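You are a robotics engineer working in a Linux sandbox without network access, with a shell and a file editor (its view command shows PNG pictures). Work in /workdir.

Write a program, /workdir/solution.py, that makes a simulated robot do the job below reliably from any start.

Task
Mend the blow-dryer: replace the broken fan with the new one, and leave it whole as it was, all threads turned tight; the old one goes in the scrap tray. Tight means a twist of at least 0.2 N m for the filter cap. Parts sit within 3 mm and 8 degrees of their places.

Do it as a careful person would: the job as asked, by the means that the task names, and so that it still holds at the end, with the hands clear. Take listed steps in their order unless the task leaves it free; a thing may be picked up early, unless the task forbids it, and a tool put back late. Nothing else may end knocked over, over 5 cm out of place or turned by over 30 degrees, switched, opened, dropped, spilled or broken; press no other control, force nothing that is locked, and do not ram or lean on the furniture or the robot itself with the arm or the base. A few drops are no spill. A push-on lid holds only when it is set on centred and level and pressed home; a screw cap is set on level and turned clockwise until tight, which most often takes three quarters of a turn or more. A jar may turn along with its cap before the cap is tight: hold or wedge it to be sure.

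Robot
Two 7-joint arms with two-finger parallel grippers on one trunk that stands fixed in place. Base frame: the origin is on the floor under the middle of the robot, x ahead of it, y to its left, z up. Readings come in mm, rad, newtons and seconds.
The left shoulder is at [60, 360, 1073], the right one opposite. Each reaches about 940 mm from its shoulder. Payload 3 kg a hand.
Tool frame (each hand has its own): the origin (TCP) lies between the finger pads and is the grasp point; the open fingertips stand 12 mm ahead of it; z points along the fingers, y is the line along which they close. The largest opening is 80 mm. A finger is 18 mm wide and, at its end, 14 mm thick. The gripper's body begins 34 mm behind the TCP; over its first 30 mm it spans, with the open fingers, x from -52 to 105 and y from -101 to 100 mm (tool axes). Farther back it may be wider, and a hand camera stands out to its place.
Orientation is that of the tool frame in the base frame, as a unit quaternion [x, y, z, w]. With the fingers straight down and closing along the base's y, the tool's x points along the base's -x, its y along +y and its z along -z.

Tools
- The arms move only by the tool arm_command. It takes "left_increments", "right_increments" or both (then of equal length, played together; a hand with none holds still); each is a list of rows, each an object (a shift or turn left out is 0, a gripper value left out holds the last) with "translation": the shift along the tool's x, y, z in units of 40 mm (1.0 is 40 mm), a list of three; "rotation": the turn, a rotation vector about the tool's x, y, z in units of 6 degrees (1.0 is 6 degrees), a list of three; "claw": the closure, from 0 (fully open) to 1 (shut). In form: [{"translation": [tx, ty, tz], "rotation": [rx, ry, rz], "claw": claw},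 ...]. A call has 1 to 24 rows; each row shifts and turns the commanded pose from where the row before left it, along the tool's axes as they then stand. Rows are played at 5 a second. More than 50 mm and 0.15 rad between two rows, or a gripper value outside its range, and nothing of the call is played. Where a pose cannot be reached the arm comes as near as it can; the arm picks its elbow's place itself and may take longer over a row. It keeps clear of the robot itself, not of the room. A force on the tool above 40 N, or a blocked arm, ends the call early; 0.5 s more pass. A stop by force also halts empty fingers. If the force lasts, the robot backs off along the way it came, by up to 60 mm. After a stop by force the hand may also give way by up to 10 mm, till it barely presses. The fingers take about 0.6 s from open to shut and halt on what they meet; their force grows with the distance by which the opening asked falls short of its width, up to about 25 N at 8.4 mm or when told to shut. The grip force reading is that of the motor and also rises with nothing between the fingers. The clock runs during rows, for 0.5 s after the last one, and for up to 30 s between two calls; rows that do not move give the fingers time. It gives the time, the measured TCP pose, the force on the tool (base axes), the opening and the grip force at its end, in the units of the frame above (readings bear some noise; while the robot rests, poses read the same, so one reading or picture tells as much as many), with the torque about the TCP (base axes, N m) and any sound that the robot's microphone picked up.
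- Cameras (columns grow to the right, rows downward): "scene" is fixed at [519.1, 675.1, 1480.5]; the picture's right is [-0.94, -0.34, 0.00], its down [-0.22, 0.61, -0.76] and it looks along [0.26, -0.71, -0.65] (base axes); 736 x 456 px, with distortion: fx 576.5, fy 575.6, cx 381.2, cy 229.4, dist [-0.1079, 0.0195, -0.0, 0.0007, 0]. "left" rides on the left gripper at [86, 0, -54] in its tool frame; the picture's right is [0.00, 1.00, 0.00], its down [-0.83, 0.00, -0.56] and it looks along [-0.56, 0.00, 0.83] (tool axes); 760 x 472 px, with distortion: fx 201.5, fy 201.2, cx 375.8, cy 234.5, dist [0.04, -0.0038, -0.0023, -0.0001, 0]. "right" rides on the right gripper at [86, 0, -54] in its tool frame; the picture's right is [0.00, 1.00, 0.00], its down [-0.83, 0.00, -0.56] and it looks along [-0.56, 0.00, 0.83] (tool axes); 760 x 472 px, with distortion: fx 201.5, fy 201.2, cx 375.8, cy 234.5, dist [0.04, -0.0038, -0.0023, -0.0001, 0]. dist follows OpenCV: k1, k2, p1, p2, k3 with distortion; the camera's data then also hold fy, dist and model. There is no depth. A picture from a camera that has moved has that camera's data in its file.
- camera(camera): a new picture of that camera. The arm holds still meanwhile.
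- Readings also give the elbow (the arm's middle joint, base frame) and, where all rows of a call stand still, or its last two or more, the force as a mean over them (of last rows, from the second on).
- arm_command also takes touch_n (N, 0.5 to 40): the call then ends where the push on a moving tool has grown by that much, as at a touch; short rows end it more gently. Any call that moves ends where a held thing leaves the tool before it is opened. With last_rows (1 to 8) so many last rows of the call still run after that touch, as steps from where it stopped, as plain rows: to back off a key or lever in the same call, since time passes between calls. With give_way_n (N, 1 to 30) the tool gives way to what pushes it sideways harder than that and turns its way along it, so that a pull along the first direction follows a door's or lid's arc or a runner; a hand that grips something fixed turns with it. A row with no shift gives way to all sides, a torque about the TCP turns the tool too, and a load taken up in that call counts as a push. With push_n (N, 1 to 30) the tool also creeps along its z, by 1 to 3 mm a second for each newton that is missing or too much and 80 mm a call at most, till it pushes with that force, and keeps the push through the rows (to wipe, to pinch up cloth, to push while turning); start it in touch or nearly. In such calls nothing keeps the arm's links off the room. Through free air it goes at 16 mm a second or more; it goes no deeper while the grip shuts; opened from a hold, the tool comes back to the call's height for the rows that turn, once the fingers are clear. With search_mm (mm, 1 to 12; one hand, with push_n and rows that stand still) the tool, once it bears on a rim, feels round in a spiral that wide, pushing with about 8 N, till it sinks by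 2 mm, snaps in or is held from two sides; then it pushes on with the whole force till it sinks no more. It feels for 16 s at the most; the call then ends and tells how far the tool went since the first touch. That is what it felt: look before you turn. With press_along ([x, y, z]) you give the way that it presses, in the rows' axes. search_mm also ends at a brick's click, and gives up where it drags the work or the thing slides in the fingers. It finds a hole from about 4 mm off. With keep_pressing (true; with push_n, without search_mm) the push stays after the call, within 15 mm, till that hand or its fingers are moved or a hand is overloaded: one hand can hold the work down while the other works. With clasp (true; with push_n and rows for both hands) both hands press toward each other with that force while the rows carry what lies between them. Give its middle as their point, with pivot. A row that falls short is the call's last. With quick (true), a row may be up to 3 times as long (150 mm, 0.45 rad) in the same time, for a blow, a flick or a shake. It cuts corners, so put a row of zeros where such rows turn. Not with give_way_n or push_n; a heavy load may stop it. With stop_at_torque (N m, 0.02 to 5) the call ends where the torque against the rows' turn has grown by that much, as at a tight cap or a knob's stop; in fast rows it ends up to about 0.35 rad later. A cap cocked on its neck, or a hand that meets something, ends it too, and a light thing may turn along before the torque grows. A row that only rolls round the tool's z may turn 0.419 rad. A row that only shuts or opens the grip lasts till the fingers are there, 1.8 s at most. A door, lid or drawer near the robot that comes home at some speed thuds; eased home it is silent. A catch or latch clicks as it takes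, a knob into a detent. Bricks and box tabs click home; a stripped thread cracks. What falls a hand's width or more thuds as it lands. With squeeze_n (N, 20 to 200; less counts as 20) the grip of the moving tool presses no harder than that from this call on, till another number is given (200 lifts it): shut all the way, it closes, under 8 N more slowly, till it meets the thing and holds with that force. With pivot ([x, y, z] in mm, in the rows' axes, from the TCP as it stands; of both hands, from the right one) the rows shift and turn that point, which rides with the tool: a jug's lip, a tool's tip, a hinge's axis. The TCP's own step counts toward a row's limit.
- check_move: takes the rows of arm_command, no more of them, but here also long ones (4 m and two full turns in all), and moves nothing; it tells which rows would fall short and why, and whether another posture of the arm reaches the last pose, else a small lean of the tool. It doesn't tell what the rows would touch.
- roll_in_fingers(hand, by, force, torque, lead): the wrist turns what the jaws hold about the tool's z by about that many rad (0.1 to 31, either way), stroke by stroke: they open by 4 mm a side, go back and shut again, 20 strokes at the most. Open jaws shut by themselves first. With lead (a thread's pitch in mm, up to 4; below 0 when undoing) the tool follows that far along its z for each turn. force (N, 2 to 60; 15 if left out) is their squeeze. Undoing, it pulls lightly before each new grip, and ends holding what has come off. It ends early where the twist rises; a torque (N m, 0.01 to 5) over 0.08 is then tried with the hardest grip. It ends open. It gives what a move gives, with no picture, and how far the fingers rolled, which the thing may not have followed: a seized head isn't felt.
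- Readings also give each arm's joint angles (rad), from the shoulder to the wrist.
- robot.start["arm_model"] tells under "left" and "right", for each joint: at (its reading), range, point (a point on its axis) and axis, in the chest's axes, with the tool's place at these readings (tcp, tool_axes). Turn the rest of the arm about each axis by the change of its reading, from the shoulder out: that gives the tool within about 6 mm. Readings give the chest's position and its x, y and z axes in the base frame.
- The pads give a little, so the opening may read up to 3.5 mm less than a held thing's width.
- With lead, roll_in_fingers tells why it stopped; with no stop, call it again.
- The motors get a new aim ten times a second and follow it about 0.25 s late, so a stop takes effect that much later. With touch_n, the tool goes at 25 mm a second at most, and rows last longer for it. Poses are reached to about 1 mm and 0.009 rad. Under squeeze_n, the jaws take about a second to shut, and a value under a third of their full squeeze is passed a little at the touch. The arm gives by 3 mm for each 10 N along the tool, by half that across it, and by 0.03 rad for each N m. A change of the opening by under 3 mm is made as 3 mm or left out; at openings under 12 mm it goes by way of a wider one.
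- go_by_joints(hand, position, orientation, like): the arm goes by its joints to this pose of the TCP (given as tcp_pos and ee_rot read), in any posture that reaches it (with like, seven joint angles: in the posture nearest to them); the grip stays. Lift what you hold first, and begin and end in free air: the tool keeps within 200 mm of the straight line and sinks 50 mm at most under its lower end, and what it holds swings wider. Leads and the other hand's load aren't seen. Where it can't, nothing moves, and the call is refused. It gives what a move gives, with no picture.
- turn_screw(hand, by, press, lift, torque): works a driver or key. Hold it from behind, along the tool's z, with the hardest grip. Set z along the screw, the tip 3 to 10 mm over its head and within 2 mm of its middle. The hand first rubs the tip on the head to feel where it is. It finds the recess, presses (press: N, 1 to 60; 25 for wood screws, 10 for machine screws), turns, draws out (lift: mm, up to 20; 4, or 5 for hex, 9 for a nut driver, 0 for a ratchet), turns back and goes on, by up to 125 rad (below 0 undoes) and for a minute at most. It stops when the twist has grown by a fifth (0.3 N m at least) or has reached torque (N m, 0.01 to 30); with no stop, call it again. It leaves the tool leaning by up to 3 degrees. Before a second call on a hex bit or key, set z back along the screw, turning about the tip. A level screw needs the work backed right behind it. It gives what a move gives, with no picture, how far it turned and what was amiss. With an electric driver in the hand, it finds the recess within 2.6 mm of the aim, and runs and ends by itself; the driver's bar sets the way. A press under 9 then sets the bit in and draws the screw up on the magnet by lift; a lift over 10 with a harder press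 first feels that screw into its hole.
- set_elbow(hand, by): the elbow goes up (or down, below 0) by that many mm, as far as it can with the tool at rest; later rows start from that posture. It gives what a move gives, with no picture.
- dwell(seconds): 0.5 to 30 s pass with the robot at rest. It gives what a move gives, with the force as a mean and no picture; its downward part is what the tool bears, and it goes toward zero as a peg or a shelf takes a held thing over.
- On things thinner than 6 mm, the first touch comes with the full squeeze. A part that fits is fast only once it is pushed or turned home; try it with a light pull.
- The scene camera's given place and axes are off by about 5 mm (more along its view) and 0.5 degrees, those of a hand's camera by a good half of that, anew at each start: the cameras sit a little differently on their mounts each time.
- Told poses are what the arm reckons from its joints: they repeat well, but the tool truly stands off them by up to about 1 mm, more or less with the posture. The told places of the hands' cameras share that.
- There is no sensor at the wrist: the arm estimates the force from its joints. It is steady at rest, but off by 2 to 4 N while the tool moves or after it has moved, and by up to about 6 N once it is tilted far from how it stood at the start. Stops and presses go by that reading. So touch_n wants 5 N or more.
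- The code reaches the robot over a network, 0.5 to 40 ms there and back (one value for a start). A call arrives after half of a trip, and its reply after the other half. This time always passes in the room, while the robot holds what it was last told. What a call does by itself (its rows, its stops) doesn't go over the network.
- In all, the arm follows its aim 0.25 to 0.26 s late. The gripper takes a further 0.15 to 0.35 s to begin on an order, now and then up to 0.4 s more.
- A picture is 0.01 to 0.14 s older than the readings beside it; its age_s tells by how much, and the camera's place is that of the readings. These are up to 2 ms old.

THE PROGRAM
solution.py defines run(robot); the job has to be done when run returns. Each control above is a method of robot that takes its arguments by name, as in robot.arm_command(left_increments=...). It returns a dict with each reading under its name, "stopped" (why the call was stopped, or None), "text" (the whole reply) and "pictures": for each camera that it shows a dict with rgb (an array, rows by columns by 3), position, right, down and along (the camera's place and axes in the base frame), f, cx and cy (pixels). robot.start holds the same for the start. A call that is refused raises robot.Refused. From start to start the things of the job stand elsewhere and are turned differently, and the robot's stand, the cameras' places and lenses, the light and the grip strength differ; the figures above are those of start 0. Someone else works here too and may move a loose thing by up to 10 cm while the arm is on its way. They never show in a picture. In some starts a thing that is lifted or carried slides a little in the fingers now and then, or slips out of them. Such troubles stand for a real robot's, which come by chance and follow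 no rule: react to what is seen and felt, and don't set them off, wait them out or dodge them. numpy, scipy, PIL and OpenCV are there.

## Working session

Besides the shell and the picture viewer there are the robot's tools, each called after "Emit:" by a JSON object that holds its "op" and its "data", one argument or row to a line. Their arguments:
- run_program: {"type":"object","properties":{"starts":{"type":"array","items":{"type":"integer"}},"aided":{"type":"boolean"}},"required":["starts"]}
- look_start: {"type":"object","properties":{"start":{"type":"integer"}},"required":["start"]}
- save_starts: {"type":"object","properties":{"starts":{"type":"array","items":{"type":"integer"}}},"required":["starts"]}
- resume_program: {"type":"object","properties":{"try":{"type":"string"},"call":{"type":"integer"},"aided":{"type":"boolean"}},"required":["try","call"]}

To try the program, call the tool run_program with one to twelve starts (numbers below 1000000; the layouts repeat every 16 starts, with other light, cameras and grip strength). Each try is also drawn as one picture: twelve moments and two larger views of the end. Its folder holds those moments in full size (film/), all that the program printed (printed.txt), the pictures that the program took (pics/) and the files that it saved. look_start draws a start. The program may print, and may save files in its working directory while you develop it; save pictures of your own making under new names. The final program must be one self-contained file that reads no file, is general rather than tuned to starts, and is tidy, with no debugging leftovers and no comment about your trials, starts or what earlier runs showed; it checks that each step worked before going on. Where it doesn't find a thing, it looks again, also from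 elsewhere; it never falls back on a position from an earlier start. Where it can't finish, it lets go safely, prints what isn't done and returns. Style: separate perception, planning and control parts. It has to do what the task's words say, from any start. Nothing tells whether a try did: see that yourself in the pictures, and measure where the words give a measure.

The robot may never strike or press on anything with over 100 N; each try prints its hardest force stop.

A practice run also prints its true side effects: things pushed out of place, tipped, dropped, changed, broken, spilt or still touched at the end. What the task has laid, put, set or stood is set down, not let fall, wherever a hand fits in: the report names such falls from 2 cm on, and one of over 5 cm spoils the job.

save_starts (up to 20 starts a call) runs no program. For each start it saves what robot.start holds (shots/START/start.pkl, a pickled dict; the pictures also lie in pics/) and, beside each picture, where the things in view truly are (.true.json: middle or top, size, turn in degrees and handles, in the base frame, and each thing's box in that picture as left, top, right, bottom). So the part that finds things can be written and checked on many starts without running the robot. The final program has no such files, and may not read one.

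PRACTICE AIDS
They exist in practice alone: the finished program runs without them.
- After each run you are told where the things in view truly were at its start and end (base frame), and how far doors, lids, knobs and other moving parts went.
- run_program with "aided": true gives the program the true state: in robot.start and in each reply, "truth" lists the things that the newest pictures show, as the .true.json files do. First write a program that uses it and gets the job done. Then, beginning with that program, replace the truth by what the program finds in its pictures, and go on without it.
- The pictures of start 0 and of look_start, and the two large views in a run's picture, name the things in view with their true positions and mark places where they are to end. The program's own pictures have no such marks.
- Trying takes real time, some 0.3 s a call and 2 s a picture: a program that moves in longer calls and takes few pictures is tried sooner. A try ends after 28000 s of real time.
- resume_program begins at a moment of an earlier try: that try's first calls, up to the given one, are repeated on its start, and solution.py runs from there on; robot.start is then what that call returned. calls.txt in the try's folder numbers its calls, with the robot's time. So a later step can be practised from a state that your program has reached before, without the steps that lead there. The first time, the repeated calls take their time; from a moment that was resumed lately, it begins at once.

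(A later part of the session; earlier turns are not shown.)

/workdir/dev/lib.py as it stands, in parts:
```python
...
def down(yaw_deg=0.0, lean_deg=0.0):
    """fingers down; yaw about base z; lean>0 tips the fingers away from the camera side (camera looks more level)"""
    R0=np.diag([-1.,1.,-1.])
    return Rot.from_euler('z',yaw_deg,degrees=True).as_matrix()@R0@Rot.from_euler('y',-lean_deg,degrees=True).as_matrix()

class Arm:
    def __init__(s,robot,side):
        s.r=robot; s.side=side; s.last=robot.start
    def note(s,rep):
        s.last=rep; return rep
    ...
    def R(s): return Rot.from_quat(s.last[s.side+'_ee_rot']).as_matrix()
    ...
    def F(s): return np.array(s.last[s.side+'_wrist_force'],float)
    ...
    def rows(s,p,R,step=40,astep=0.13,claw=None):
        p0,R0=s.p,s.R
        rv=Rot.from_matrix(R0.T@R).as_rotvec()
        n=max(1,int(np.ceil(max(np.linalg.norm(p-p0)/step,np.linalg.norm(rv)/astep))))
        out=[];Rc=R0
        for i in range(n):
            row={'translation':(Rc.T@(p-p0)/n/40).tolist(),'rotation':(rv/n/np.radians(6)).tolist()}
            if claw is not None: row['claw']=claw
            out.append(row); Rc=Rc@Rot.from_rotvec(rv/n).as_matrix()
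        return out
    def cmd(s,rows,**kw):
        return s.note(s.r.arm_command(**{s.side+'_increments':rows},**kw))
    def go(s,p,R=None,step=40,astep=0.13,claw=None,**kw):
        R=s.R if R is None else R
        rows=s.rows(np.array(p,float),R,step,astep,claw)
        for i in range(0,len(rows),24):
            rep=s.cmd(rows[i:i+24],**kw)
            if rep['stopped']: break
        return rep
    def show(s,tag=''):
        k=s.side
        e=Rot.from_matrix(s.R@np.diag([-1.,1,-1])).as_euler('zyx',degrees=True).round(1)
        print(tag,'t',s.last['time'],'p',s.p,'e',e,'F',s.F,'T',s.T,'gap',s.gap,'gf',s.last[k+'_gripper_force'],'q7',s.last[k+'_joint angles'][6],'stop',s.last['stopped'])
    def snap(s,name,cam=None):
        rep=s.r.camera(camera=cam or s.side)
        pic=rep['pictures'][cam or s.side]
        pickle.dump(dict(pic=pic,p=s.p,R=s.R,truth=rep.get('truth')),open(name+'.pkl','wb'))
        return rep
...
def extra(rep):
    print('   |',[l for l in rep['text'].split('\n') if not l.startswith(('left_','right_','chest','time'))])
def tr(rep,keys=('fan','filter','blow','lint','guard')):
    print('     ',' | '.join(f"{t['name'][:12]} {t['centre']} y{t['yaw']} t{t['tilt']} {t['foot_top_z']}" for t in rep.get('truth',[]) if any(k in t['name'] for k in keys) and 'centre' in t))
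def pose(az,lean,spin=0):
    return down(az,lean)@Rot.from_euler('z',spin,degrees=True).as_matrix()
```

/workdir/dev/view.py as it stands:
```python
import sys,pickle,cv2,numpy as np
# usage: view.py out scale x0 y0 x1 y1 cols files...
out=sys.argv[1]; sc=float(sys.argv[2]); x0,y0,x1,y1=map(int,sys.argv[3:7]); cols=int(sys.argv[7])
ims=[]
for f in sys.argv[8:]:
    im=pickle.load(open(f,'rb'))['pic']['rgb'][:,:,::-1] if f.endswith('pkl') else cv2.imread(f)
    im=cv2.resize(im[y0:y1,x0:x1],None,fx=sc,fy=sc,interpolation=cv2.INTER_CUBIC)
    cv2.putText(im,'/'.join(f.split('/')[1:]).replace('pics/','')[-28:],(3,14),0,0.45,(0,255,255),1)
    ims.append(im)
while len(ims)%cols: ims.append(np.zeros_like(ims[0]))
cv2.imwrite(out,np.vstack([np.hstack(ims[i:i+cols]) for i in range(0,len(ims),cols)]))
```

Emit:
{"op": "resume_program", "data": {
  "try": "008_start0",
  "call": 44,
  "aided": true
}}

```text
start 0: the program ran to its end; ended at 139 s after 26 calls; force stops 0; side effects: sd body is still touched; sd fan old is still touched; picture: runs/011_start0/film.png
truly, at the start (base frame, mm): new fan middle [661.0, 149.0, 752.0], turned -91.0 degrees; filter cap middle [778.0, 112.0, 884.0], turned -25.0 degrees; scrap tray top [808.0, -18.0, 744.0], turned -90.0 degrees; cord inlet middle [646.0, 355.0, 750.0], turned -90.0 degrees; little pot middle [663.0, -156.0, 753.0], turned -90.0 degrees; capacitor middle [638.0, 435.0, 750.0], turned -90.0 degrees; little pot middle [663.0, -236.0, 753.0], turned -90.0 degrees; little funnel middle [753.0, -116.0, 762.0], turned -90.0 degrees; square lotion bottle middle [758.0, -183.0, 779.0], turned -82.0 degrees; switch block middle [646.0, 506.0, 750.0], turned -90.0 degrees
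truly, at the end (base frame, mm): lint basket middle [661.0, 219.0, 759.0], turned -24.0 degrees; new fan middle [661.0, 149.0, 752.0], turned -91.0 degrees; filter cap middle [660.0, 50.0, 766.0], turned -26.0 degrees; broken fan middle [778.0, 112.0, 907.0], turned -25.0 degrees; scrap tray top [808.0, -18.0, 744.0], turned -90.0 degrees; blow-dryer body middle [800.0, 158.0, 813.0], turned -25.0 degrees; dryer repair leaflet middle [985.0, 125.0, 873.0], turned -91.0 degrees; scrap tray middle [808.0, -18.0, 753.0], turned -90.0 degrees; top shell middle [780.0, 398.0, 763.0], turned -90.0 degrees; cord inlet middle [646.0, 355.0, 750.0], turned -90.0 degrees; little funnel middle [753.0, -116.0, 762.0], turned -90.0 degrees; square shampoo bottle middle [838.0, -116.0, 779.0], turned -82.0 degrees; square lotion bottle middle [758.0, -183.0, 779.0], turned -82.0 degrees; capacitor middle [638.0, 435.0, 750.0], turned -90.0 degrees; square spray bottle middle [838.0, -183.0, 779.0], turned -82.0 degrees; little pot middle [663.0, -156.0, 753.0], turned -90.0 degrees
 752.0] y-91.0 t0 [740.0, 764.0] | filter cap [660.0, 50.0, 766.0] y-26.0 t0 [740.0, 792.0] | broken fan [778.0, 112.0, 899.0] y-25.0 t1 [886.0, 911.0] | blow-dryer b [800.0, 158.0, 813.0] y-25.0 t0 [740.0, 886.0]
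   | ["right joints allow a turn about the tool's z of: [2.618, -3.491]"]
 t 136.0 p [778.2 111.5 917.1] e [ 57.  -12.5  18.2] F [-2.1  0.3 -0.2] T [-0.25 -0.36 -0.14] gap 13.0 gf 24.9 q7 -0.41 stop None
   LF [-4.6, -1.2, 7.5] [799.9, 167.5, 865.2]
      lint basket [661.0, 219.0, 759.0] y-24.0 t0 [740.0, 778.0] | new fan [661.0, 149.0, 752.0] y-91.0 t0 [740.0, 764.0] | filter cap [660.0, 50.0, 766.0] y-26.0 t0 [740.0, 792.0] | broken fan [778.0, 112.0, 901.0] y-25.0 t1 [888.0, 913.0] | blow-dryer b [800.0, 158.0, 813.0] y-25.0 t0 [740.0, 886.0]
   | ["right joints allow a turn about the tool's z of: [2.618, -3.491]"]
 t 137.1 p [778.6 111.6 918.7] e [ 57.  -12.5  18.2] F [-1.9  0.3  0.2] T [-0.12 -0.38 -0.08] gap 13.0 gf 24.5 q7 -0.41 stop None
   LF [-4.6, -1.3, 7.5] [799.9, 167.5, 865.2]
      lint basket [661.0, 219.0, 759.0] y-24.0 t0 [740.0, 778.0] | new fan [661.0, 149.0, 752.0] y-91.0 t0 [740.0, 764.0] | filter cap [660.0, 50.0, 766.0] y-26.0 t0 [740.0, 792.0] | broken fan [778.0, 112.0, 902.0] y-25.0 t1 [890.0, 915.0] | blow-dryer b [800.0, 158.0, 813.0] y-25.0 t0 [740.0, 886.0]
   | ["right joints allow a turn about the tool's z of: [2.618, -3.491]"]
 t 138.2 p [778.5 111.5 920.8] e [ 57.  -12.5  18.2] F [-0.4  0.3  0.4] T [-0.17 -0.19 -0.07] gap 13.0 gf 25.7 q7 -0.41 stop None
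   LF [-4.5, -1.2, 7.3] [799.9, 167.5, 865.2]
      lint basket [661.0, 219.0, 759.0] y-24.0 t0 [740.0, 778.0] | new fan [661.0, 149.0, 752.0] y-91.0 t0 [740.0, 764.0] | filter cap [660.0, 50.0, 766.0] y-26.0 t0 [740.0, 792.0] | broken fan [778.0, 112.0, 905.0] y-25.0 t1 [892.0, 917.0] | blow-dryer b [800.0, 158.0, 813.0] y-25.0 t0 [740.0, 886.0]
   | ["right joints allow a turn about the tool's z of: [2.618, -3.491]"]
 t 139.3 p [778.4 111.3 922.9] e [ 57.  -12.5  18.2] F [-0.3  0.5 -0.1] T [-0.19 -0.15 -0.14] gap 13.0 gf 24.5 q7 -0.41 stop None
   LF [-4.6, -1.3, 7.5] [799.9, 167.5, 865.2]
      lint basket [661.0, 219.0, 759.0] y-24.0 t0 [740.0, 778.0] | new fan [661.0, 149.0, 752.0] y-91.0 t0 [740.0, 764.0] | filter cap [660.0, 50.0, 766.0] y-26.0 t0 [740.0, 792.0] | broken fan [778.0, 112.0, 907.0] y-25.0 t1 [894.0, 919.0] | blow-dryer b [800.0, 158.0, 813.0] y-25.0 t0 [740.0, 886.0]
   | ["right joints allow a turn about the tool's z of: [2.618, -3.491]"]
```

```bash
cd /workdir; d=$(ls -d runs/* | tail -1); cat $d/printed.txt | sed 's/new fan[^|]*|//; s/filter cap[^|]*|//; s/lint bas[^|]*|//' | grep -v 'joints allow[^,]*,[^,]*$'; python3 dev/view.py dev/v.png 2 190 100 570 350 2 $d/*.pkl; tail -3 $d/calls.txt
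```

```text
 t 113.5 p [811.8 194.7 929.6] e [-131.5   -3.6  -45.2] F [-0.2  0.1  0.8] T [0.13 0.04 0.11] gap 0.0 gf 19.7 q7 -2.15 stop None
 t 114.8 p [800.2 168.1 874.6] e [-131.2   -3.6  -44.7] F [-2.8 -1.   1.6] T [0.04 0.02 0.27] gap 0.0 gf 19.2 q7 -2.15 stop None
 t 118.2 p [772.1 102.4 974. ] e [ 57.  -12.7  18.5] F [-0.7  0.8  0.1] T [-0.27 -0.14  0.06] gap 35.9 gf 0.0 q7 -0.405 stop None
 t 120.4 p [778.3 112.3 914.7] e [ 56.9 -12.1  18.1] F [-1.1 -1.   1.2] T [-0.14 -0.17  0.06] gap 35.9 gf 0.1 q7 -0.41 stop None
 t 122.3 p [800.1 168.2 865.3] e [-131.2   -3.5  -44.6] F [-3.6 -0.7  2.2] T [ 0.32 -0.26  0.32] gap 0.0 gf 19.7 q7 -2.159 stop stopped in row 7 (left hand): the force on the tool changed by as much as was asked; the commanded pose now lies on the row's line, as far along as the tool got
         broken fan [779.0, 112.0, 883.0] y-25.0 t0 [871.0, 895.0] | blow-dryer b [800.0, 158.0, 813.0] y-25.0 t0 [740.0, 886.0]
 t 123.4 p [799.8 167.6 865.2] e [-131.7   -3.3  -45.3] F [-4.6 -0.6  7.7] T [ 0.29 -0.21  0.25] gap 0.0 gf 19.3 q7 -2.173 stop None
         broken fan [779.0, 112.0, 883.0] y-25.0 t0 [871.0, 895.0] | blow-dryer b [800.0, 158.0, 813.0] y-25.0 t0 [740.0, 886.0]
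 t 124.7 p [779.4 111.7 899. ] e [ 57.  -12.5  18.2] F [-2.1  0.   1.7] T [-0.14 -0.29  0.1 ] gap 35.9 gf 0.1 q7 -0.414 stop None
 t 126.0 p [779.4 111.6 899.2] e [ 57.  -12.5  18.2] F [-1.7 -0.4  1.6] T [-0.13 -0.27  0.12] gap 13.0 gf 24.7 q7 -0.414 stop None
         broken fan [779.0, 112.0, 883.0] y-25.0 t0 [871.0, 895.0] | blow-dryer b [800.0, 158.0, 813.0] y-25.0 t0 [740.0, 886.0]
 t 127.1 p [779.3 111.6 899.2] e [ 57.  -12.5  18.2] F [-1.3 -0.2 -1. ] T [-0.12 -0.28  0.11] gap 13.0 gf 25.1 q7 -0.414 stop None
   LF [-5.0, -0.7, 7.9] [799.8, 167.6, 865.2]
         broken fan [778.0, 112.0, 883.0] y-25.0 t0 [871.0, 895.0] | blow-dryer b [800.0, 158.0, 813.0] y-25.0 t0 [740.0, 886.0]
 t 128.2 p [779.3 111.8 900. ] e [ 57.  -12.4  18.2] F [-0.8  0.6 -5.4] T [-0.2  -0.28  0.1 ] gap 13.0 gf 25.6 q7 -0.412 stop None
   LF [-4.9, -0.8, 8.5] [799.9, 167.6, 865.4]
         broken fan [779.0, 112.0, 884.0] y-25.0 t0 [872.0, 896.0] | blow-dryer b [800.0, 158.0, 813.0] y-25.0 t0 [739.0, 887.0]
 t 129.3 p [779.1 112.  905.7] e [ 57.1 -12.5  18.4] F [0.5 0.9 0.5] T [-0.23 -0.23  0.06] gap 13.0 gf 25.3 q7 -0.412 stop None
   LF [-5.0, -0.5, 7.6] [799.9, 167.8, 865.2]
         broken fan [778.0, 112.0, 889.0] y-25.0 t1 [877.0, 902.0] | blow-dryer b [800.0, 158.0, 813.0] y-25.0 t0 [740.0, 886.0]
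   | ["right joints allow a turn about the tool's z of: [2.618, -3.491]", 'heard: pop']
 t 130.4 p [779.  112.1 906.3] e [ 57.1 -12.5  18.4] F [ 0.1  0.5 -0.9] T [-0.23 -0.24  0.02] gap 13.0 gf 25.1 q7 -0.412 stop None
   LF [-5.1, -0.6, 7.6] [799.9, 167.8, 865.2]
         broken fan [778.0, 112.0, 890.0] y-25.0 t1 [878.0, 902.0] | blow-dryer b [800.0, 158.0, 813.0] y-25.0 t0 [740.0, 886.0]
 t 131.6 p [779.  112.2 908.8] e [ 57.  -12.5  18.3] F [-0.7  0.5 -0.4] T [-0.33 -0.22 -0.05] gap 13.0 gf 24.8 q7 -0.412 stop None
   LF [-4.8, -0.6, 7.5] [800.0, 167.8, 865.2]
         broken fan [778.0, 112.0, 893.0] y-25.0 t1 [880.0, 905.0] | blow-dryer b [800.0, 158.0, 813.0] y-25.0 t0 [740.0, 886.0]
 t 132.7 p [778.2 112.2 910.5] e [ 57.1 -12.5  18.4] F [ 0.5  1.6 -1.7] T [-0.16 -0.32 -0.14] gap 13.0 gf 24.8 q7 -0.412 stop None
   LF [-5.9, -0.3, 7.9] [799.7, 167.8, 865.2]
         broken fan [778.0, 112.0, 894.0] y-25.0 t0 [882.0, 906.0] | blow-dryer b [800.0, 158.0, 813.0] y-25.0 t0 [739.0, 886.0]
 t 133.8 p [778.5 111.5 913. ] e [ 57.  -12.5  18.2] F [-1.5  0.2 -0.6] T [-0.21 -0.27 -0.18] gap 13.0 gf 25.3 q7 -0.412 stop None
   LF [-4.6, -1.1, 7.4] [799.9, 167.5, 865.2]
         broken fan [778.0, 112.0, 897.0] y-25.0 t1 [884.0, 909.0] | blow-dryer b [800.0, 158.0, 813.0] y-25.0 t0 [740.0, 886.0]
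 t 134.9 p [778.1 111.5 915.1] e [ 57.  -12.5  18.2] F [-1.8  0.5 -0.1] T [-0.28 -0.26 -0.14] gap 13.0 gf 25.3 q7 -0.41 stop None
   LF [-4.5, -1.2, 7.4] [799.9, 167.5, 865.2]
         broken fan [778.0, 112.0, 899.0] y-25.0 t1 [886.0, 911.0] | blow-dryer b [800.0, 158.0, 813.0] y-25.0 t0 [740.0, 886.0]
 t 136.0 p [778.2 111.5 917.1] e [ 57.  -12.5  18.2] F [-2.1  0.3 -0.2] T [-0.25 -0.36 -0.14] gap 13.0 gf 24.9 q7 -0.41 stop None
   LF [-4.6, -1.2, 7.5] [799.9, 167.5, 865.2]
         broken fan [778.0, 112.0, 901.0] y-25.0 t1 [888.0, 913.0] | blow-dryer b [800.0, 158.0, 813.0] y-25.0 t0 [740.0, 886.0]
 t 137.1 p [778.6 111.6 918.7] e [ 57.  -12.5  18.2] F [-1.9  0.3  0.2] T [-0.12 -0.38 -0.08] gap 13.0 gf 24.5 q7 -0.41 stop None
   LF [-4.6, -1.3, 7.5] [799.9, 167.5, 865.2]
         broken fan [778.0, 112.0, 902.0] y-25.0 t1 [890.0, 915.0] | blow-dryer b [800.0, 158.0, 813.0] y-25.0 t0 [740.0, 886.0]
 t 138.2 p [778.5 111.5 920.8] e [ 57.  -12.5  18.2] F [-0.4  0.3  0.4] T [-0.17 -0.19 -0.07] gap 13.0 gf 25.7 q7 -0.41 stop None
   LF [-4.5, -1.2, 7.3] [799.9, 167.5, 865.2]
         broken fan [778.0, 112.0, 905.0] y-25.0 t1 [892.0, 917.0] | blow-dryer b [800.0, 158.0, 813.0] y-25.0 t0 [740.0, 886.0]
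 t 139.3 p [778.4 111.3 922.9] e [ 57.  -12.5  18.2] F [-0.3  0.5 -0.1] T [-0.19 -0.15 -0.14] gap 13.0 gf 24.5 q7 -0.41 stop None
   LF [-4.6, -1.3, 7.5] [799.9, 167.5, 865.2]
         broken fan [778.0, 112.0, 907.0] y-25.0 t1 [894.0, 919.0] | blow-dryer b [800.0, 158.0, 813.0] y-25.0 t0 [740.0, 886.0]
68 138.2 s arm_command
69 139.3 s arm_command
70 139.3 s camera
```

View /workdir/dev/v.png

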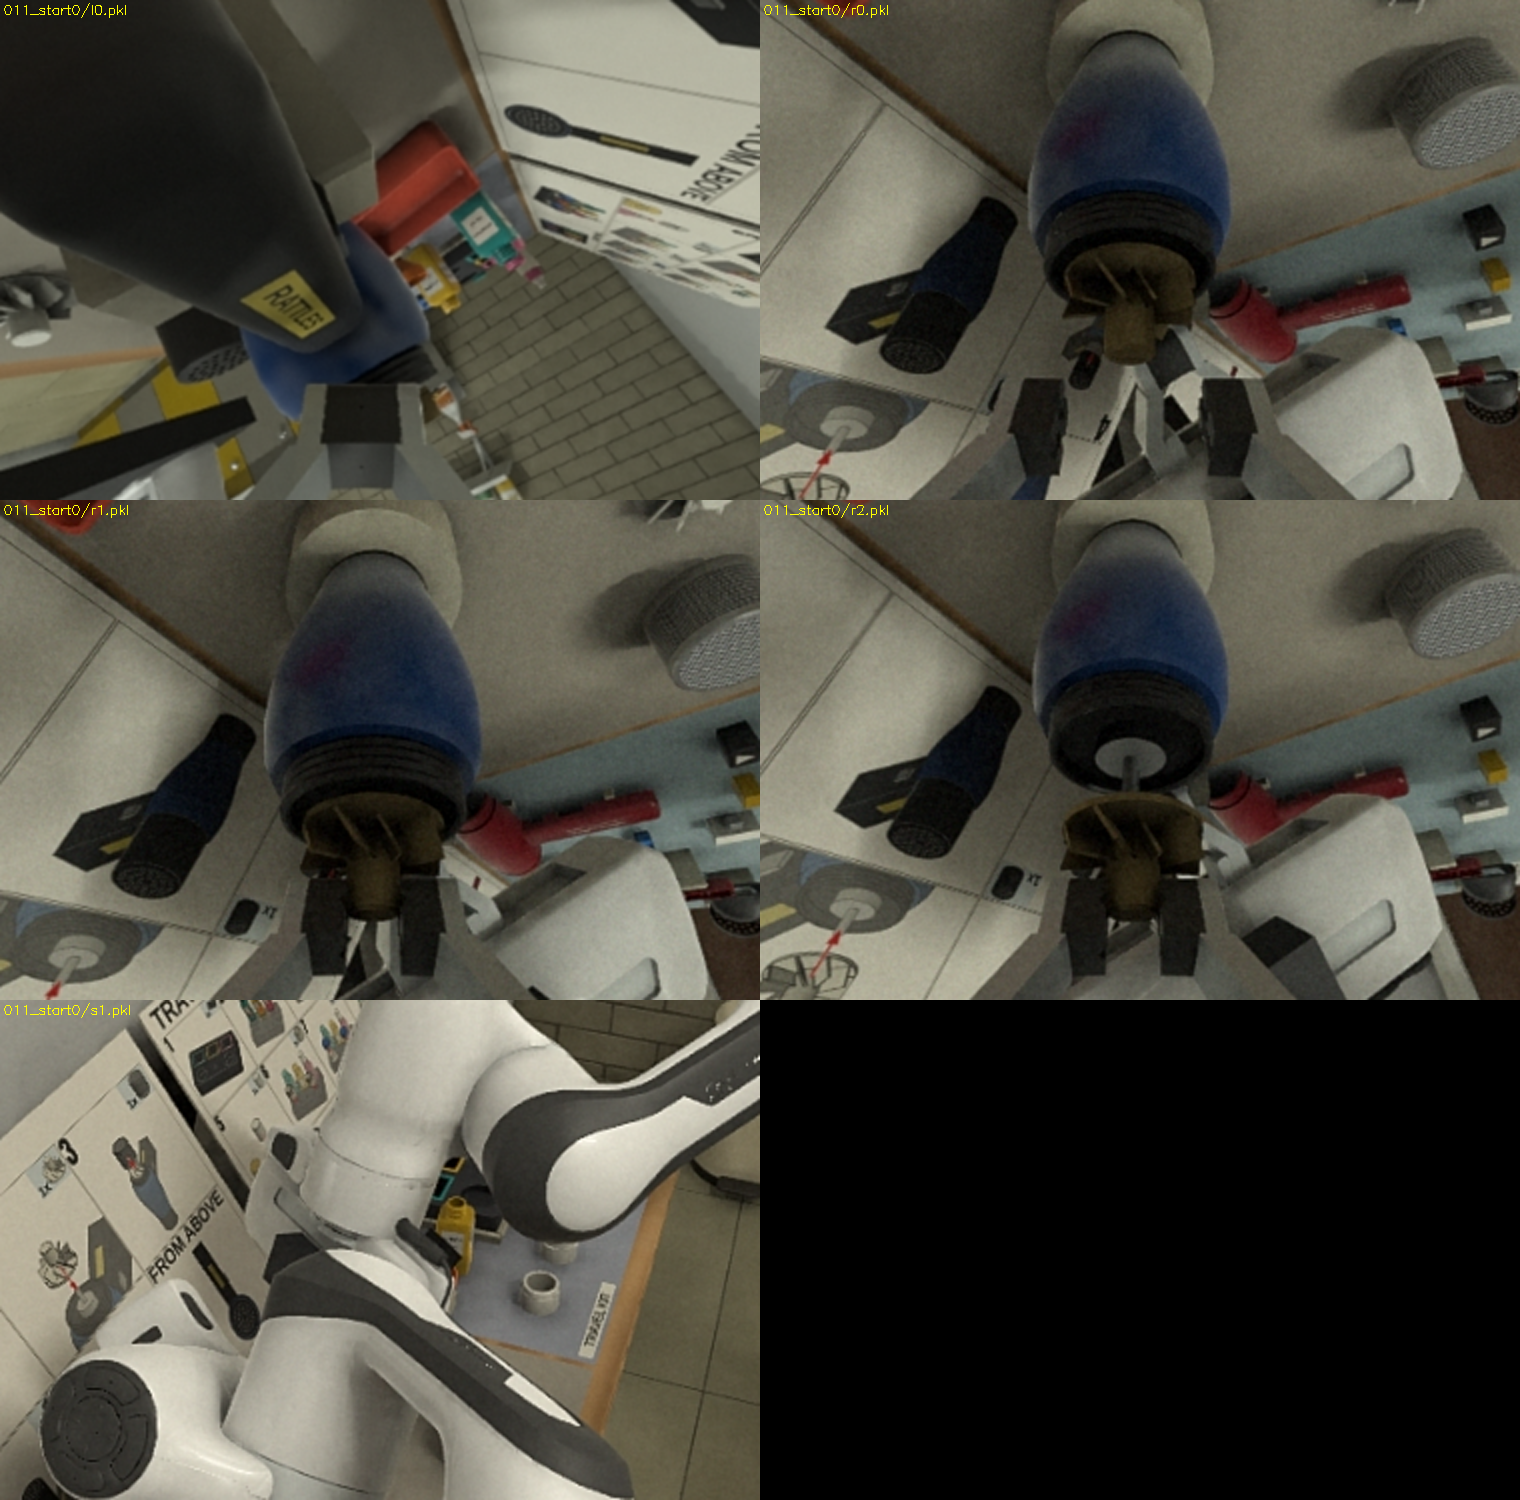

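```bash
cd /workdir; python3 - <<'E'
s=open('dev/lib.py').read()
s=s.replace("s.last=robot.start","s.last=robot.start; s.sync()")
s=s.replace("    def note(s,rep):","    def sync(s): s.cp,s.cR=s.p,s.R\n    def note(s,rep):")
s=s.replace("p0,R0=s.p,s.R","p0,R0=s.cp,s.cR")
s=s.replace("""        return s.note(s.r.arm_command(**{s.side+'_increments':rows},**kw))""","""        rep=s.note(s.r.arm_command(**{s.side+'_increments':rows},**kw))
        for r in rows:
            s.cp=s.cp+s.cR@np.array(r.get('translation',[0,0,0]))*40; s.cR=s.cR@Rot.from_rotvec(np.array(r.get('rotation',[0,0,0]))*np.radians(6)).as_matrix()
        if rep['stopped'] or 'push_n' in kw: s.sync()
        return rep""")
s=s.replace("R=s.R if R is None else R","R=s.cR if R is None else R")
s=s.replace("'stop',s.last['stopped'])","'err',(s.p-s.cp).round(1),(s.last['stopped'] or '')[:60])")
s=s.replace("""print('   |',[l for l in rep['text'].split('\\n') if not l.startswith(('left_','right_','chest','time'))])""","""x=[l for l in rep['text'].split('\\n') if not l.startswith(('left','right','chest','time'))]
    if x: print('   |',x)""")
s=s.replace("keys=('fan','filter','blow','lint','guard')):\n    print","keys=('fan','filter','blow','lint')):\n    print")
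open('dev/lib.py','w').write(s)
E
cat > dev/x3.py <<'E'
def run(robot):
    L=Arm(robot,'left'); R=Arm(robot,'right')
    c=np.array([778.5,112.,0]); u=np.array([np.sin(np.radians(25)),np.cos(np.radians(25)),0]); Z=np.array([0,0,1.])
    L.go(L.p+60*Z+40*u); L.go([660,300,1000],down(0)); L.show()
    RW=pose(55,22)
    R.go(c+950*Z,RW); R.go([808,-18,950],pose(25,22)); R.show(); R.go([808,-18,790]); R.show(); tr(R.snap('t0'),('broken',))
    rep=R.go([808,-18,760],step=3,touch_n=5); R.show(); tr(rep,('broken','scrap'))
    R.cmd([{'claw':0.55}]); R.go([808,-18,900]); tr(R.snap('t1'),('broken','scrap')); R.go([560,-250,1050],down(0),claw=0); R.show()
    L.go(c+950*Z,down(0),claw=0); L.show(); L.go(c+905*Z,down(0)); L.show(); L.snap('s0')
    L.go(c+[40,0,925],down(0,5)); L.show(); L.snap('s1')
    L.go(c+[0,0,950],down(0)); L.go([661,149,950],down(-90)); L.go([661,149,800],claw=0.5); L.show(); L.snap('f0')
    L.go([661,149,766],step=10); L.show(); L.cmd([{'claw':1}]); L.show(); tr(L.snap('f1'),('new',))
    L.go([661,149,950],step=30); L.go(c+950*Z,down(0)); L.go(c+925*Z,down(0)); L.show(); tr(L.snap('f2'),('new','blow'))
E
cat dev/lib.py dev/x3.py > solution.py
```

```text
(no output)
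```

Emit:
{"op": "resume_program", "data": {
  "try": "011_start0",
  "call": 70,
  "aided": true
}}

```text
start 0: the program ran to its end; ended at 171 s after 27 calls; force stops 2, the hardest at 40 N; side effects: none; picture: runs/012_start0/film.png
truly, at the start (base frame, mm): new fan middle [661.0, 149.0, 752.0], turned -91.0 degrees; filter cap middle [778.0, 112.0, 884.0], turned -25.0 degrees; scrap tray top [808.0, -18.0, 744.0], turned -90.0 degrees; cord inlet middle [646.0, 355.0, 750.0], turned -90.0 degrees; little pot middle [663.0, -156.0, 753.0], turned -90.0 degrees; capacitor middle [638.0, 435.0, 750.0], turned -90.0 degrees; little pot middle [663.0, -236.0, 753.0], turned -90.0 degrees; little funnel middle [753.0, -116.0, 762.0], turned -90.0 degrees; square lotion bottle middle [758.0, -183.0, 779.0], turned -82.0 degrees; switch block middle [646.0, 506.0, 750.0], turned -90.0 degrees
truly, at the end (base frame, mm): lint basket middle [661.0, 219.0, 759.0], turned -24.0 degrees; new fan middle [661.0, 149.0, 752.0], turned -91.0 degrees; filter cap middle [660.0, 50.0, 766.0], turned -26.0 degrees; broken fan middle [809.0, -17.0, 756.0], turned -55.0 degrees; scrap tray top [808.0, -18.0, 744.0], turned -90.0 degrees; blow-dryer body middle [800.0, 158.0, 813.0], turned -25.0 degrees; scrap tray middle [808.0, -18.0, 753.0], turned -90.0 degrees; dryer repair leaflet middle [985.0, 125.0, 873.0], turned -91.0 degrees; little funnel middle [753.0, -116.0, 762.0], turned -90.0 degrees; square shampoo bottle middle [840.0, -119.0, 779.0], turned -82.0 degrees; little pot middle [663.0, -236.0, 753.0], turned -90.0 degrees; cord inlet middle [646.0, 355.0, 750.0], turned -90.0 degrees; little pot middle [663.0, -156.0, 753.0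], turned -90.0 degrees; square lotion bottle middle [758.0, -183.0, 779.0], turned -82.0 degrees; top shell middle [780.0, 398.0, 763.0], turned -90.0 degrees; square spray bottle middle [838.0, -183.0, 779.0], turned -82.0 degrees
 t 144.5 p [658.7 298.9 996.3] e [ 0.3 -0.2  0.2] F [-0.1 -0.7  1.3] T [ 0.05 -0.17 -0.04] gap 0.0 gf 19.4 q7 0.199 err [-1.3 -1.1 -3.7] 
 t 146.9 p [808.2 -17.9 950.6] e [ 27.1 -19.9  10.1] F [-1.4 -0.1 -0.5] T [-0.21 -0.22  0.03] gap 13.0 gf 24.9 q7 0.012 err [0.2 0.1 0.6] 
 t 148.3 p [807.9 -17.7 789.5] e [ 26.6 -19.7   9.8] F [-1.   0.7 -0.2] T [-0.1  -0.24 -0.06] gap 13.0 gf 24.8 q7 0.028 err [-0.1  0.3 -0.5] 
      broken fan [807.0, -17.0, 773.0] y-55.0 t1 [761.0, 786.0]
 t 149.4 p [808.  -17.9 786.9] e [ 26.5 -19.7   9.8] F [-1.3  0.   0.6] T [-0.11 -0.31 -0.12] gap 13.0 gf 24.7 q7 0.028 err [0. 0. 0.] stopped in row 3 (right hand): the force on the tool changed
      broken fan [808.0, -17.0, 771.0] y-55.0 t1 [758.0, 783.0] | scrap tray [808.0, -18.0, 753.0] y-90.0 t0 [740.0, 766.0]
      broken fan [809.0, -17.0, 756.0] y-55.0 t0 [744.0, 768.0] | scrap tray [808.0, -18.0, 753.0] y-90.0 t0 [740.0, 766.0]
 t 154.3 p [ 560.1 -250.5 1049.5] e [ 0.3 -0.1  0.1] F [-1.1  0.8  1.2] T [-0.25 -0.19  0.1 ] gap 80.0 gf 0.1 q7 0.211 err [ 0.1 -0.5 -0.5] 
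 t 156.0 p [777.8 112.  946.3] e [0.2 0.2 0.3] F [-2.4 -1.7  0.8] T [-0.03 -0.15 -0.12] gap 80.0 gf 0.0 q7 0.475 err [-0.7 -0.  -3.7] 
 t 156.9 p [778.  111.4 901.2] e [0.2 0.1 0.2] F [-1.  -0.9  0.5] T [-0.06 -0.06  0.05] gap 80.0 gf 0.1 q7 0.48 err [-0.5 -0.6 -3.8] 
 t 157.8 p [817.5 111.6 921.9] e [ 0.1 -4.9  0.3] F [-1.2 -0.2 -0.1] T [-0.14 -0.1   0.07] gap 80.0 gf 0.1 q7 0.456 err [-1.  -0.4 -3.1] 
 t 163.4 p [660.7 150.1 807.9] e [-89.5  -0.6  -0.1] F [-2.6  2.   3.5] T [-0.02 -0.27  0.33] gap 40.0 gf 0.0 q7 -0.848 err [0. 0. 0.] stopped in row 4 (left hand): the force on the tool passed i
 t 164.9 p [658.8 148.7 779.3] e [-88.8  -2.   -0.7] F [-1.3 -1.1 -0.1] T [-0.02 -0.22 -0.1 ] gap 40.0 gf 0.0 q7 -0.801 err [0. 0. 0.] stopped in row 5 (left hand): the force on the tool passed i
 t 166.0 p [658.5 149.9 779.5] e [-88.9  -1.5  -0.5] F [-1.2 -1.3  1.4] T [ 0.11 -0.28 -0.26] gap 0.0 gf 19.9 q7 -0.806 err [-0.3  1.2  0.2] 
      new fan [661.0, 149.0, 752.0] y-91.0 t0 [740.0, 764.0]
 t 171.4 p [780.2 112.4 923.4] e [-0.2  0.5  0.2] F [-1.6  0.  -0.1] T [-0.1   0.03 -0.05] gap 0.0 gf 19.4 q7 0.461 err [ 1.7  0.4 -1.6] 
      new fan [661.0, 149.0, 752.0] y-91.0 t0 [740.0, 764.0] | blow-dryer b [800.0, 158.0, 813.0] y-25.0 t0 [740.0, 886.0]
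```

```bash
cd /workdir; d=$(ls -d runs/* | tail -1); python3 dev/view.py dev/v.png 2 190 100 570 350 2 $d/{t1,s0,s1,f0,f1,f2}.pkl; tail -1 $d/calls.txt; head -8 $d/printed.txt
```

```text
97 171.4 s camera
 t 144.5 p [658.7 298.9 996.3] e [ 0.3 -0.2  0.2] F [-0.1 -0.7  1.3] T [ 0.05 -0.17 -0.04] gap 0.0 gf 19.4 q7 0.199 err [-1.3 -1.1 -3.7] 
 t 146.9 p [808.2 -17.9 950.6] e [ 27.1 -19.9  10.1] F [-1.4 -0.1 -0.5] T [-0.21 -0.22  0.03] gap 13.0 gf 24.9 q7 0.012 err [0.2 0.1 0.6] 
 t 148.3 p [807.9 -17.7 789.5] e [ 26.6 -19.7   9.8] F [-1.   0.7 -0.2] T [-0.1  -0.24 -0.06] gap 13.0 gf 24.8 q7 0.028 err [-0.1  0.3 -0.5] 
      broken fan [807.0, -17.0, 773.0] y-55.0 t1 [761.0, 786.0]
 t 149.4 p [808.  -17.9 786.9] e [ 26.5 -19.7   9.8] F [-1.3  0.   0.6] T [-0.11 -0.31 -0.12] gap 13.0 gf 24.7 q7 0.028 err [0. 0. 0.] stopped in row 3 (right hand): the force on the tool changed
      broken fan [808.0, -17.0, 771.0] y-55.0 t1 [758.0, 783.0] | scrap tray [808.0, -18.0, 753.0] y-90.0 t0 [740.0, 766.0]
      broken fan [809.0, -17.0, 756.0] y-55.0 t0 [744.0, 768.0] | scrap tray [808.0, -18.0, 753.0] y-90.0 t0 [740.0, 766.0]
 t 154.3 p [ 560.1 -250.5 1049.5] e [ 0.3 -0.1  0.1] F [-1.1  0.8  1.2] T [-0.25 -0.19  0.1 ] gap 80.0 gf 0.1 q7 0.211 err [ 0.1 -0.5 -0.5] 
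```

View /workdir/dev/v.png

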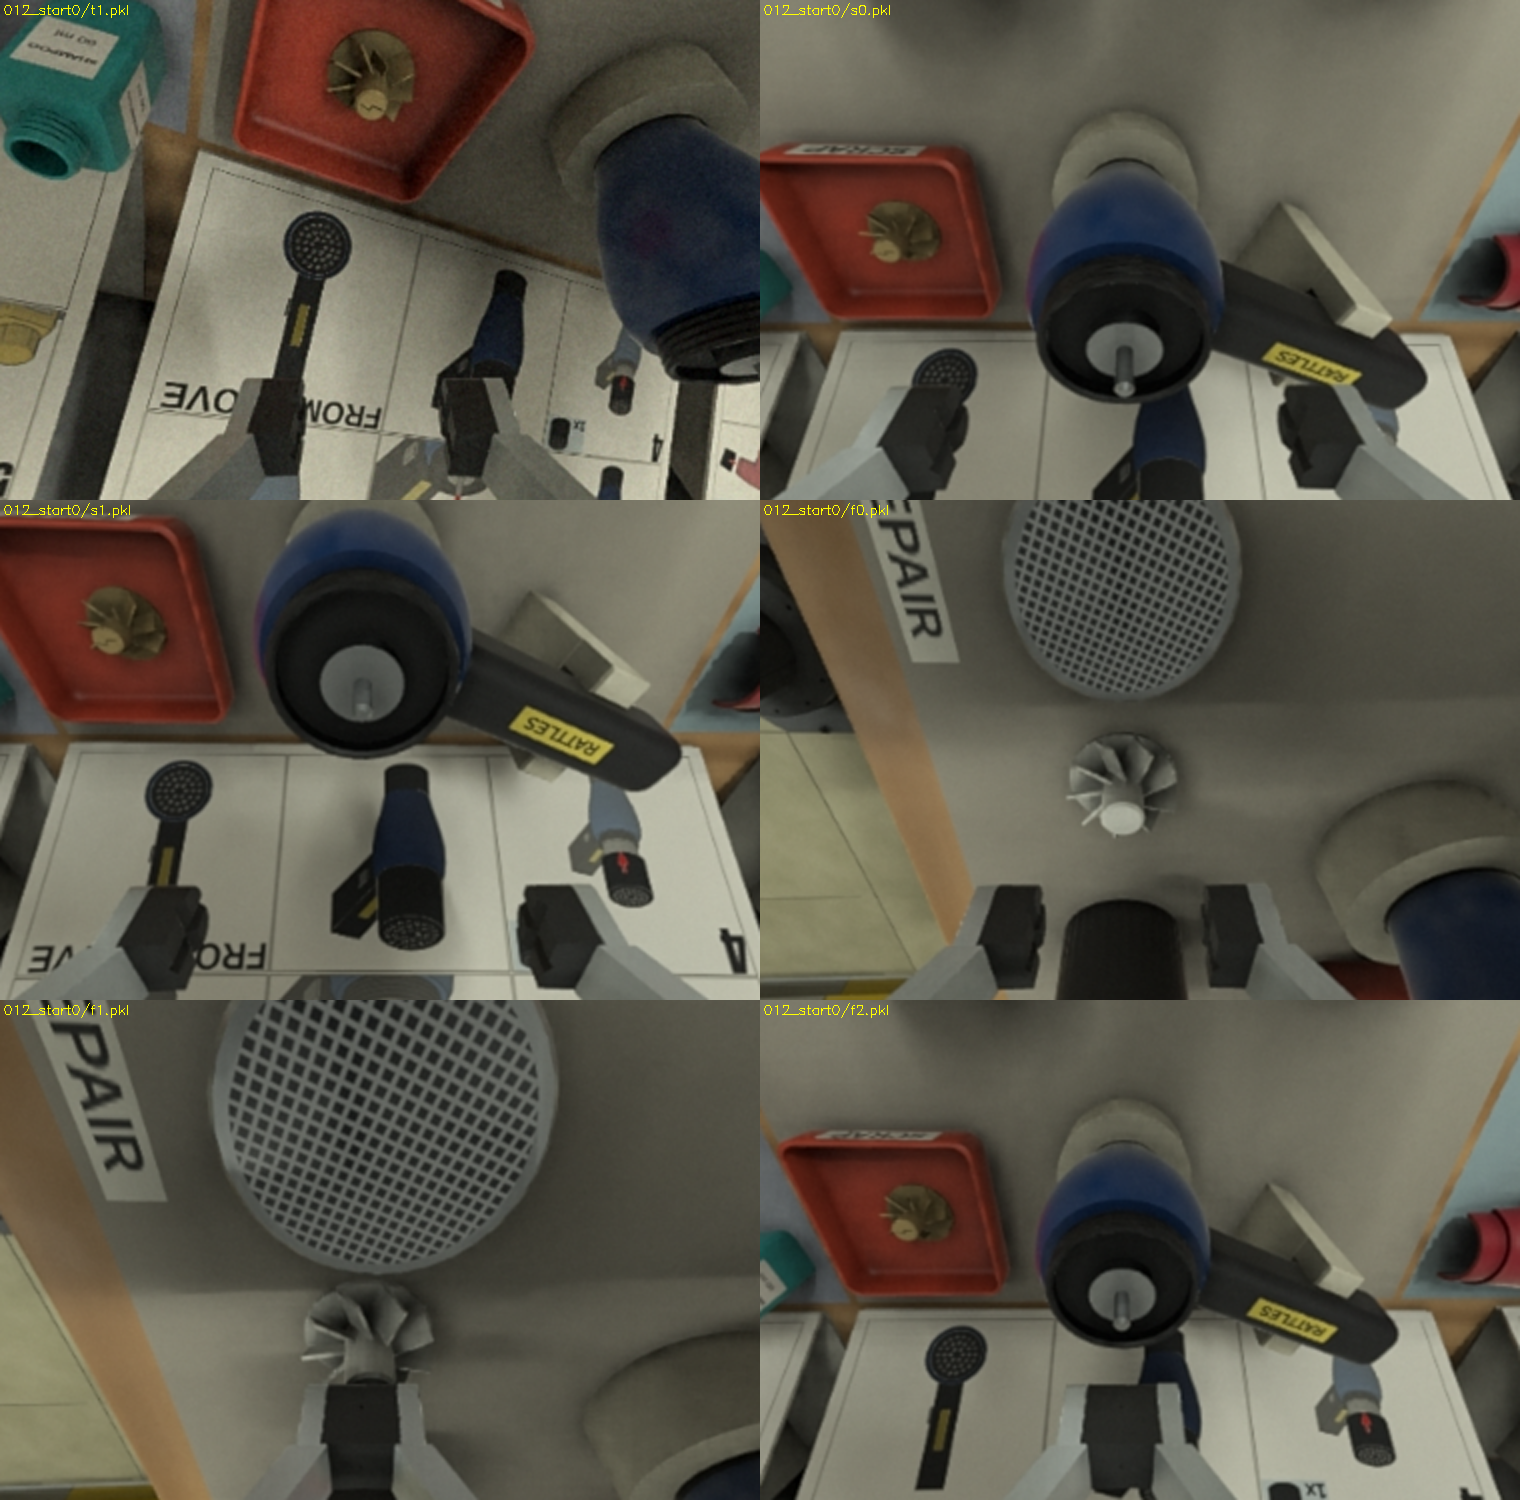

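```bash
cd /workdir; sed -n '78,90p' runs/012_start0/calls.txt; cat > dev/x3.py <<'E'
def run(robot):
    L=Arm(robot,'left'); R=Arm(robot,'right')
    c=np.array([778.5,112.,0]); Z=np.array([0,0,1.])
    L.go(c+[0,0,950],down(0)); L.show(); L.cp=L.p
    L.go([661,149,950],down(0)); L.go([661,149,800],claw=0.5); L.show(); L.snap('f0')
    L.go([661,149,765.5],step=10); L.show(); L.cmd([{'claw':1}]); L.show(); tr(L.snap('f1'),('new',))
    L.go([661,149,950],step=30); L.go(c+950*Z,down(0)); L.go(c+925*Z,down(0)); L.show(); tr(L.snap('f2'),('new','blow'))
    for off in ([3,0],[0,2.5],[-2,0],[0,-1.5],[1,0],[0,0]):
        o=np.r_[off,0]
        L.cp=L.p
        L.go(c+o+916*Z,down(0),step=5); L.show(str(off))
        rep=L.go(c+o+893*Z,step=2,touch_n=5); L.show(); tr(rep,('new','blow')); extra(rep)
        if off!=[0,0]: L.go(L.p*[1,1,0]+918*Z,step=5)
    for i in range(6):
        rep=L.go(L.cp-Z); L.show(); tr(rep,('new','blow')); extra(rep)
        if L.F[2]>22: break
    L.snap('f3')
E
cat dev/lib.py dev/x3.py > solution.py
```

```text
78 150.5 s arm_command
79 151.8 s arm_command
80 151.8 s camera
81 154.3 s arm_command
82 156.0 s arm_command
83 156.9 s arm_command
84 156.9 s camera
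85 157.8 s arm_command
86 157.8 s camera
87 158.7 s arm_command
88 161.8 s arm_command
89 163.4 s arm_command
90 163.4 s camera
```

Emit:
{"op": "resume_program", "data": {
  "try": "012_start0",
  "call": 86,
  "aided": true
}}

```text
start 0: the program ran to its end; ended at 196 s after 35 calls; force stops 0; side effects: sd fan is still touched; picture: runs/013_start0/film.png
truly, at the start (base frame, mm): new fan middle [661.0, 149.0, 752.0], turned -91.0 degrees; filter cap middle [778.0, 112.0, 884.0], turned -25.0 degrees; scrap tray top [808.0, -18.0, 744.0], turned -90.0 degrees; cord inlet middle [646.0, 355.0, 750.0], turned -90.0 degrees; little pot middle [663.0, -156.0, 753.0], turned -90.0 degrees; capacitor middle [638.0, 435.0, 750.0], turned -90.0 degrees; little pot middle [663.0, -236.0, 753.0], turned -90.0 degrees; little funnel middle [753.0, -116.0, 762.0], turned -90.0 degrees; square lotion bottle middle [758.0, -183.0, 779.0], turned -82.0 degrees; switch block middle [646.0, 506.0, 750.0], turned -90.0 degrees
truly, at the end (base frame, mm): lint basket middle [661.0, 219.0, 759.0], turned -24.0 degrees; new fan middle [778.0, 112.0, 884.0], turned -90.0 degrees; filter cap middle [660.0, 50.0, 766.0], turned -26.0 degrees; broken fan middle [809.0, -17.0, 756.0], turned -55.0 degrees; scrap tray top [808.0, -18.0, 744.0], turned -90.0 degrees; blow-dryer body middle [800.0, 158.0, 813.0], turned -25.0 degrees; scrap tray middle [808.0, -18.0, 753.0], turned -90.0 degrees; dryer repair leaflet middle [985.0, 125.0, 873.0], turned -91.0 degrees; little funnel middle [753.0, -116.0, 762.0], turned -90.0 degrees; square shampoo bottle middle [840.0, -119.0, 779.0], turned -82.0 degrees; cord inlet middle [646.0, 355.0, 750.0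], turned -90.0 degrees; little pot middle [663.0, -236.0, 753.0], turned -90.0 degrees; square lotion bottle middle [758.0, -183.0, 779.0], turned -82.0 degrees; top shell middle [780.0, 398.0, 763.0], turned -90.0 degrees; square spray bottle middle [838.0, -183.0, 779.0], turned -82.0 degrees; little pot middle [663.0, -156.0, 753.0], turned -90.0 degrees
the tool changed
      new fan [778.0, 112.0, 884.0] y-91.0 t0 [872.0, 897.0] | blow-dryer b [800.0, 158.0, 813.0] y-25.0 t0 [740.0, 886.0]
   | ["stopped in row 12 (left hand): the force on the tool changed by as much as was asked; the commanded pose now lies on the row's line, as far along as the tool got"]
[0, 0] t 188.5 p [778.6 111.5 915.7] e [ 0.3 -0.1  0.1] F [-1.2 -0.3  2. ] T [-0.04 -0.12 -0.06] gap 13.0 gf 24.9 q7 0.469 err [ 0.1 -0.5 -0.3] 
 t 191.7 p [779.1 111.7 897.9] e [ 0.3 -0.1  0.1] F [-0.4 -0.6  2. ] T [0.05 0.03 0.11] gap 13.0 gf 25.2 q7 0.471 err [0. 0. 0.] stopped in row 12 (left hand): the force on the tool changed
      new fan [778.0, 112.0, 884.0] y-90.0 t0 [872.0, 896.0] | blow-dryer b [800.0, 158.0, 813.0] y-25.0 t0 [740.0, 886.0]
   | ["stopped in row 12 (left hand): the force on the tool changed by as much as was asked; the commanded pose now lies on the row's line, as far along as the tool got"]
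 t 192.3 p [778.7 112.4 897.8] e [ 0.2 -0.2  0. ] F [-0.1 -1.5  3.4] T [-0.02  0.02  0.12] gap 13.0 gf 24.9 q7 0.471 err [-0.4  0.7  0.9] 
      new fan [777.0, 113.0, 884.0] y-90.0 t0 [872.0, 896.0] | blow-dryer b [800.0, 158.0, 813.0] y-25.0 t0 [740.0, 886.0]
 t 193.1 p [778.9 112.2 897.7] e [ 0.3 -0.2  0. ] F [-0.4 -0.9  5. ] T [0.04 0.04 0.07] gap 13.0 gf 25.6 q7 0.471 err [-0.2  0.5  1.8] 
      new fan [778.0, 112.0, 884.0] y-90.0 t0 [872.0, 896.0] | blow-dryer b [800.0, 158.0, 813.0] y-25.0 t0 [740.0, 886.0]
 t 193.8 p [779.1 111.9 897.6] e [ 0.3 -0.2  0. ] F [-1.3 -0.4  6.6] T [0.07 0.06 0.07] gap 13.0 gf 25.4 q7 0.471 err [0.  0.2 2.7] 
      new fan [778.0, 112.0, 884.0] y-90.0 t0 [872.0, 896.0] | blow-dryer b [800.0, 158.0, 813.0] y-25.0 t0 [740.0, 886.0]
 t 194.6 p [779.  112.  897.6] e [ 0.3 -0.2  0. ] F [-1.3 -0.8  7.6] T [-0.03  0.1   0.05] gap 13.0 gf 24.4 q7 0.471 err [-0.1  0.3  3.7] 
      new fan [778.0, 112.0, 884.0] y-90.0 t0 [872.0, 896.0] | blow-dryer b [800.0, 158.0, 813.0] y-25.0 t0 [740.0, 886.0]
 t 195.3 p [779.  111.9 897.6] e [ 0.3 -0.3  0.1] F [-0.5  0.   9.2] T [-0.02  0.1   0.05] gap 13.0 gf 25.0 q7 0.473 err [-0.1  0.2  4.7] 
      new fan [778.0, 112.0, 884.0] y-90.0 t0 [872.0, 896.0] | blow-dryer b [800.0, 158.0, 813.0] y-25.0 t0 [740.0, 886.0]
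 t 196.0 p [779.1 112.  897.6] e [ 0.2 -0.3  0. ] F [-1.5 -1.2 10.7] T [-0.06  0.11  0.06] gap 13.0 gf 25.3 q7 0.469 err [0.  0.3 5.7] 
      new fan [778.0, 112.0, 884.0] y-90.0 t0 [872.0, 896.0] | blow-dryer b [800.0, 158.0, 813.0] y-25.0 t0 [740.0, 886.0]
```

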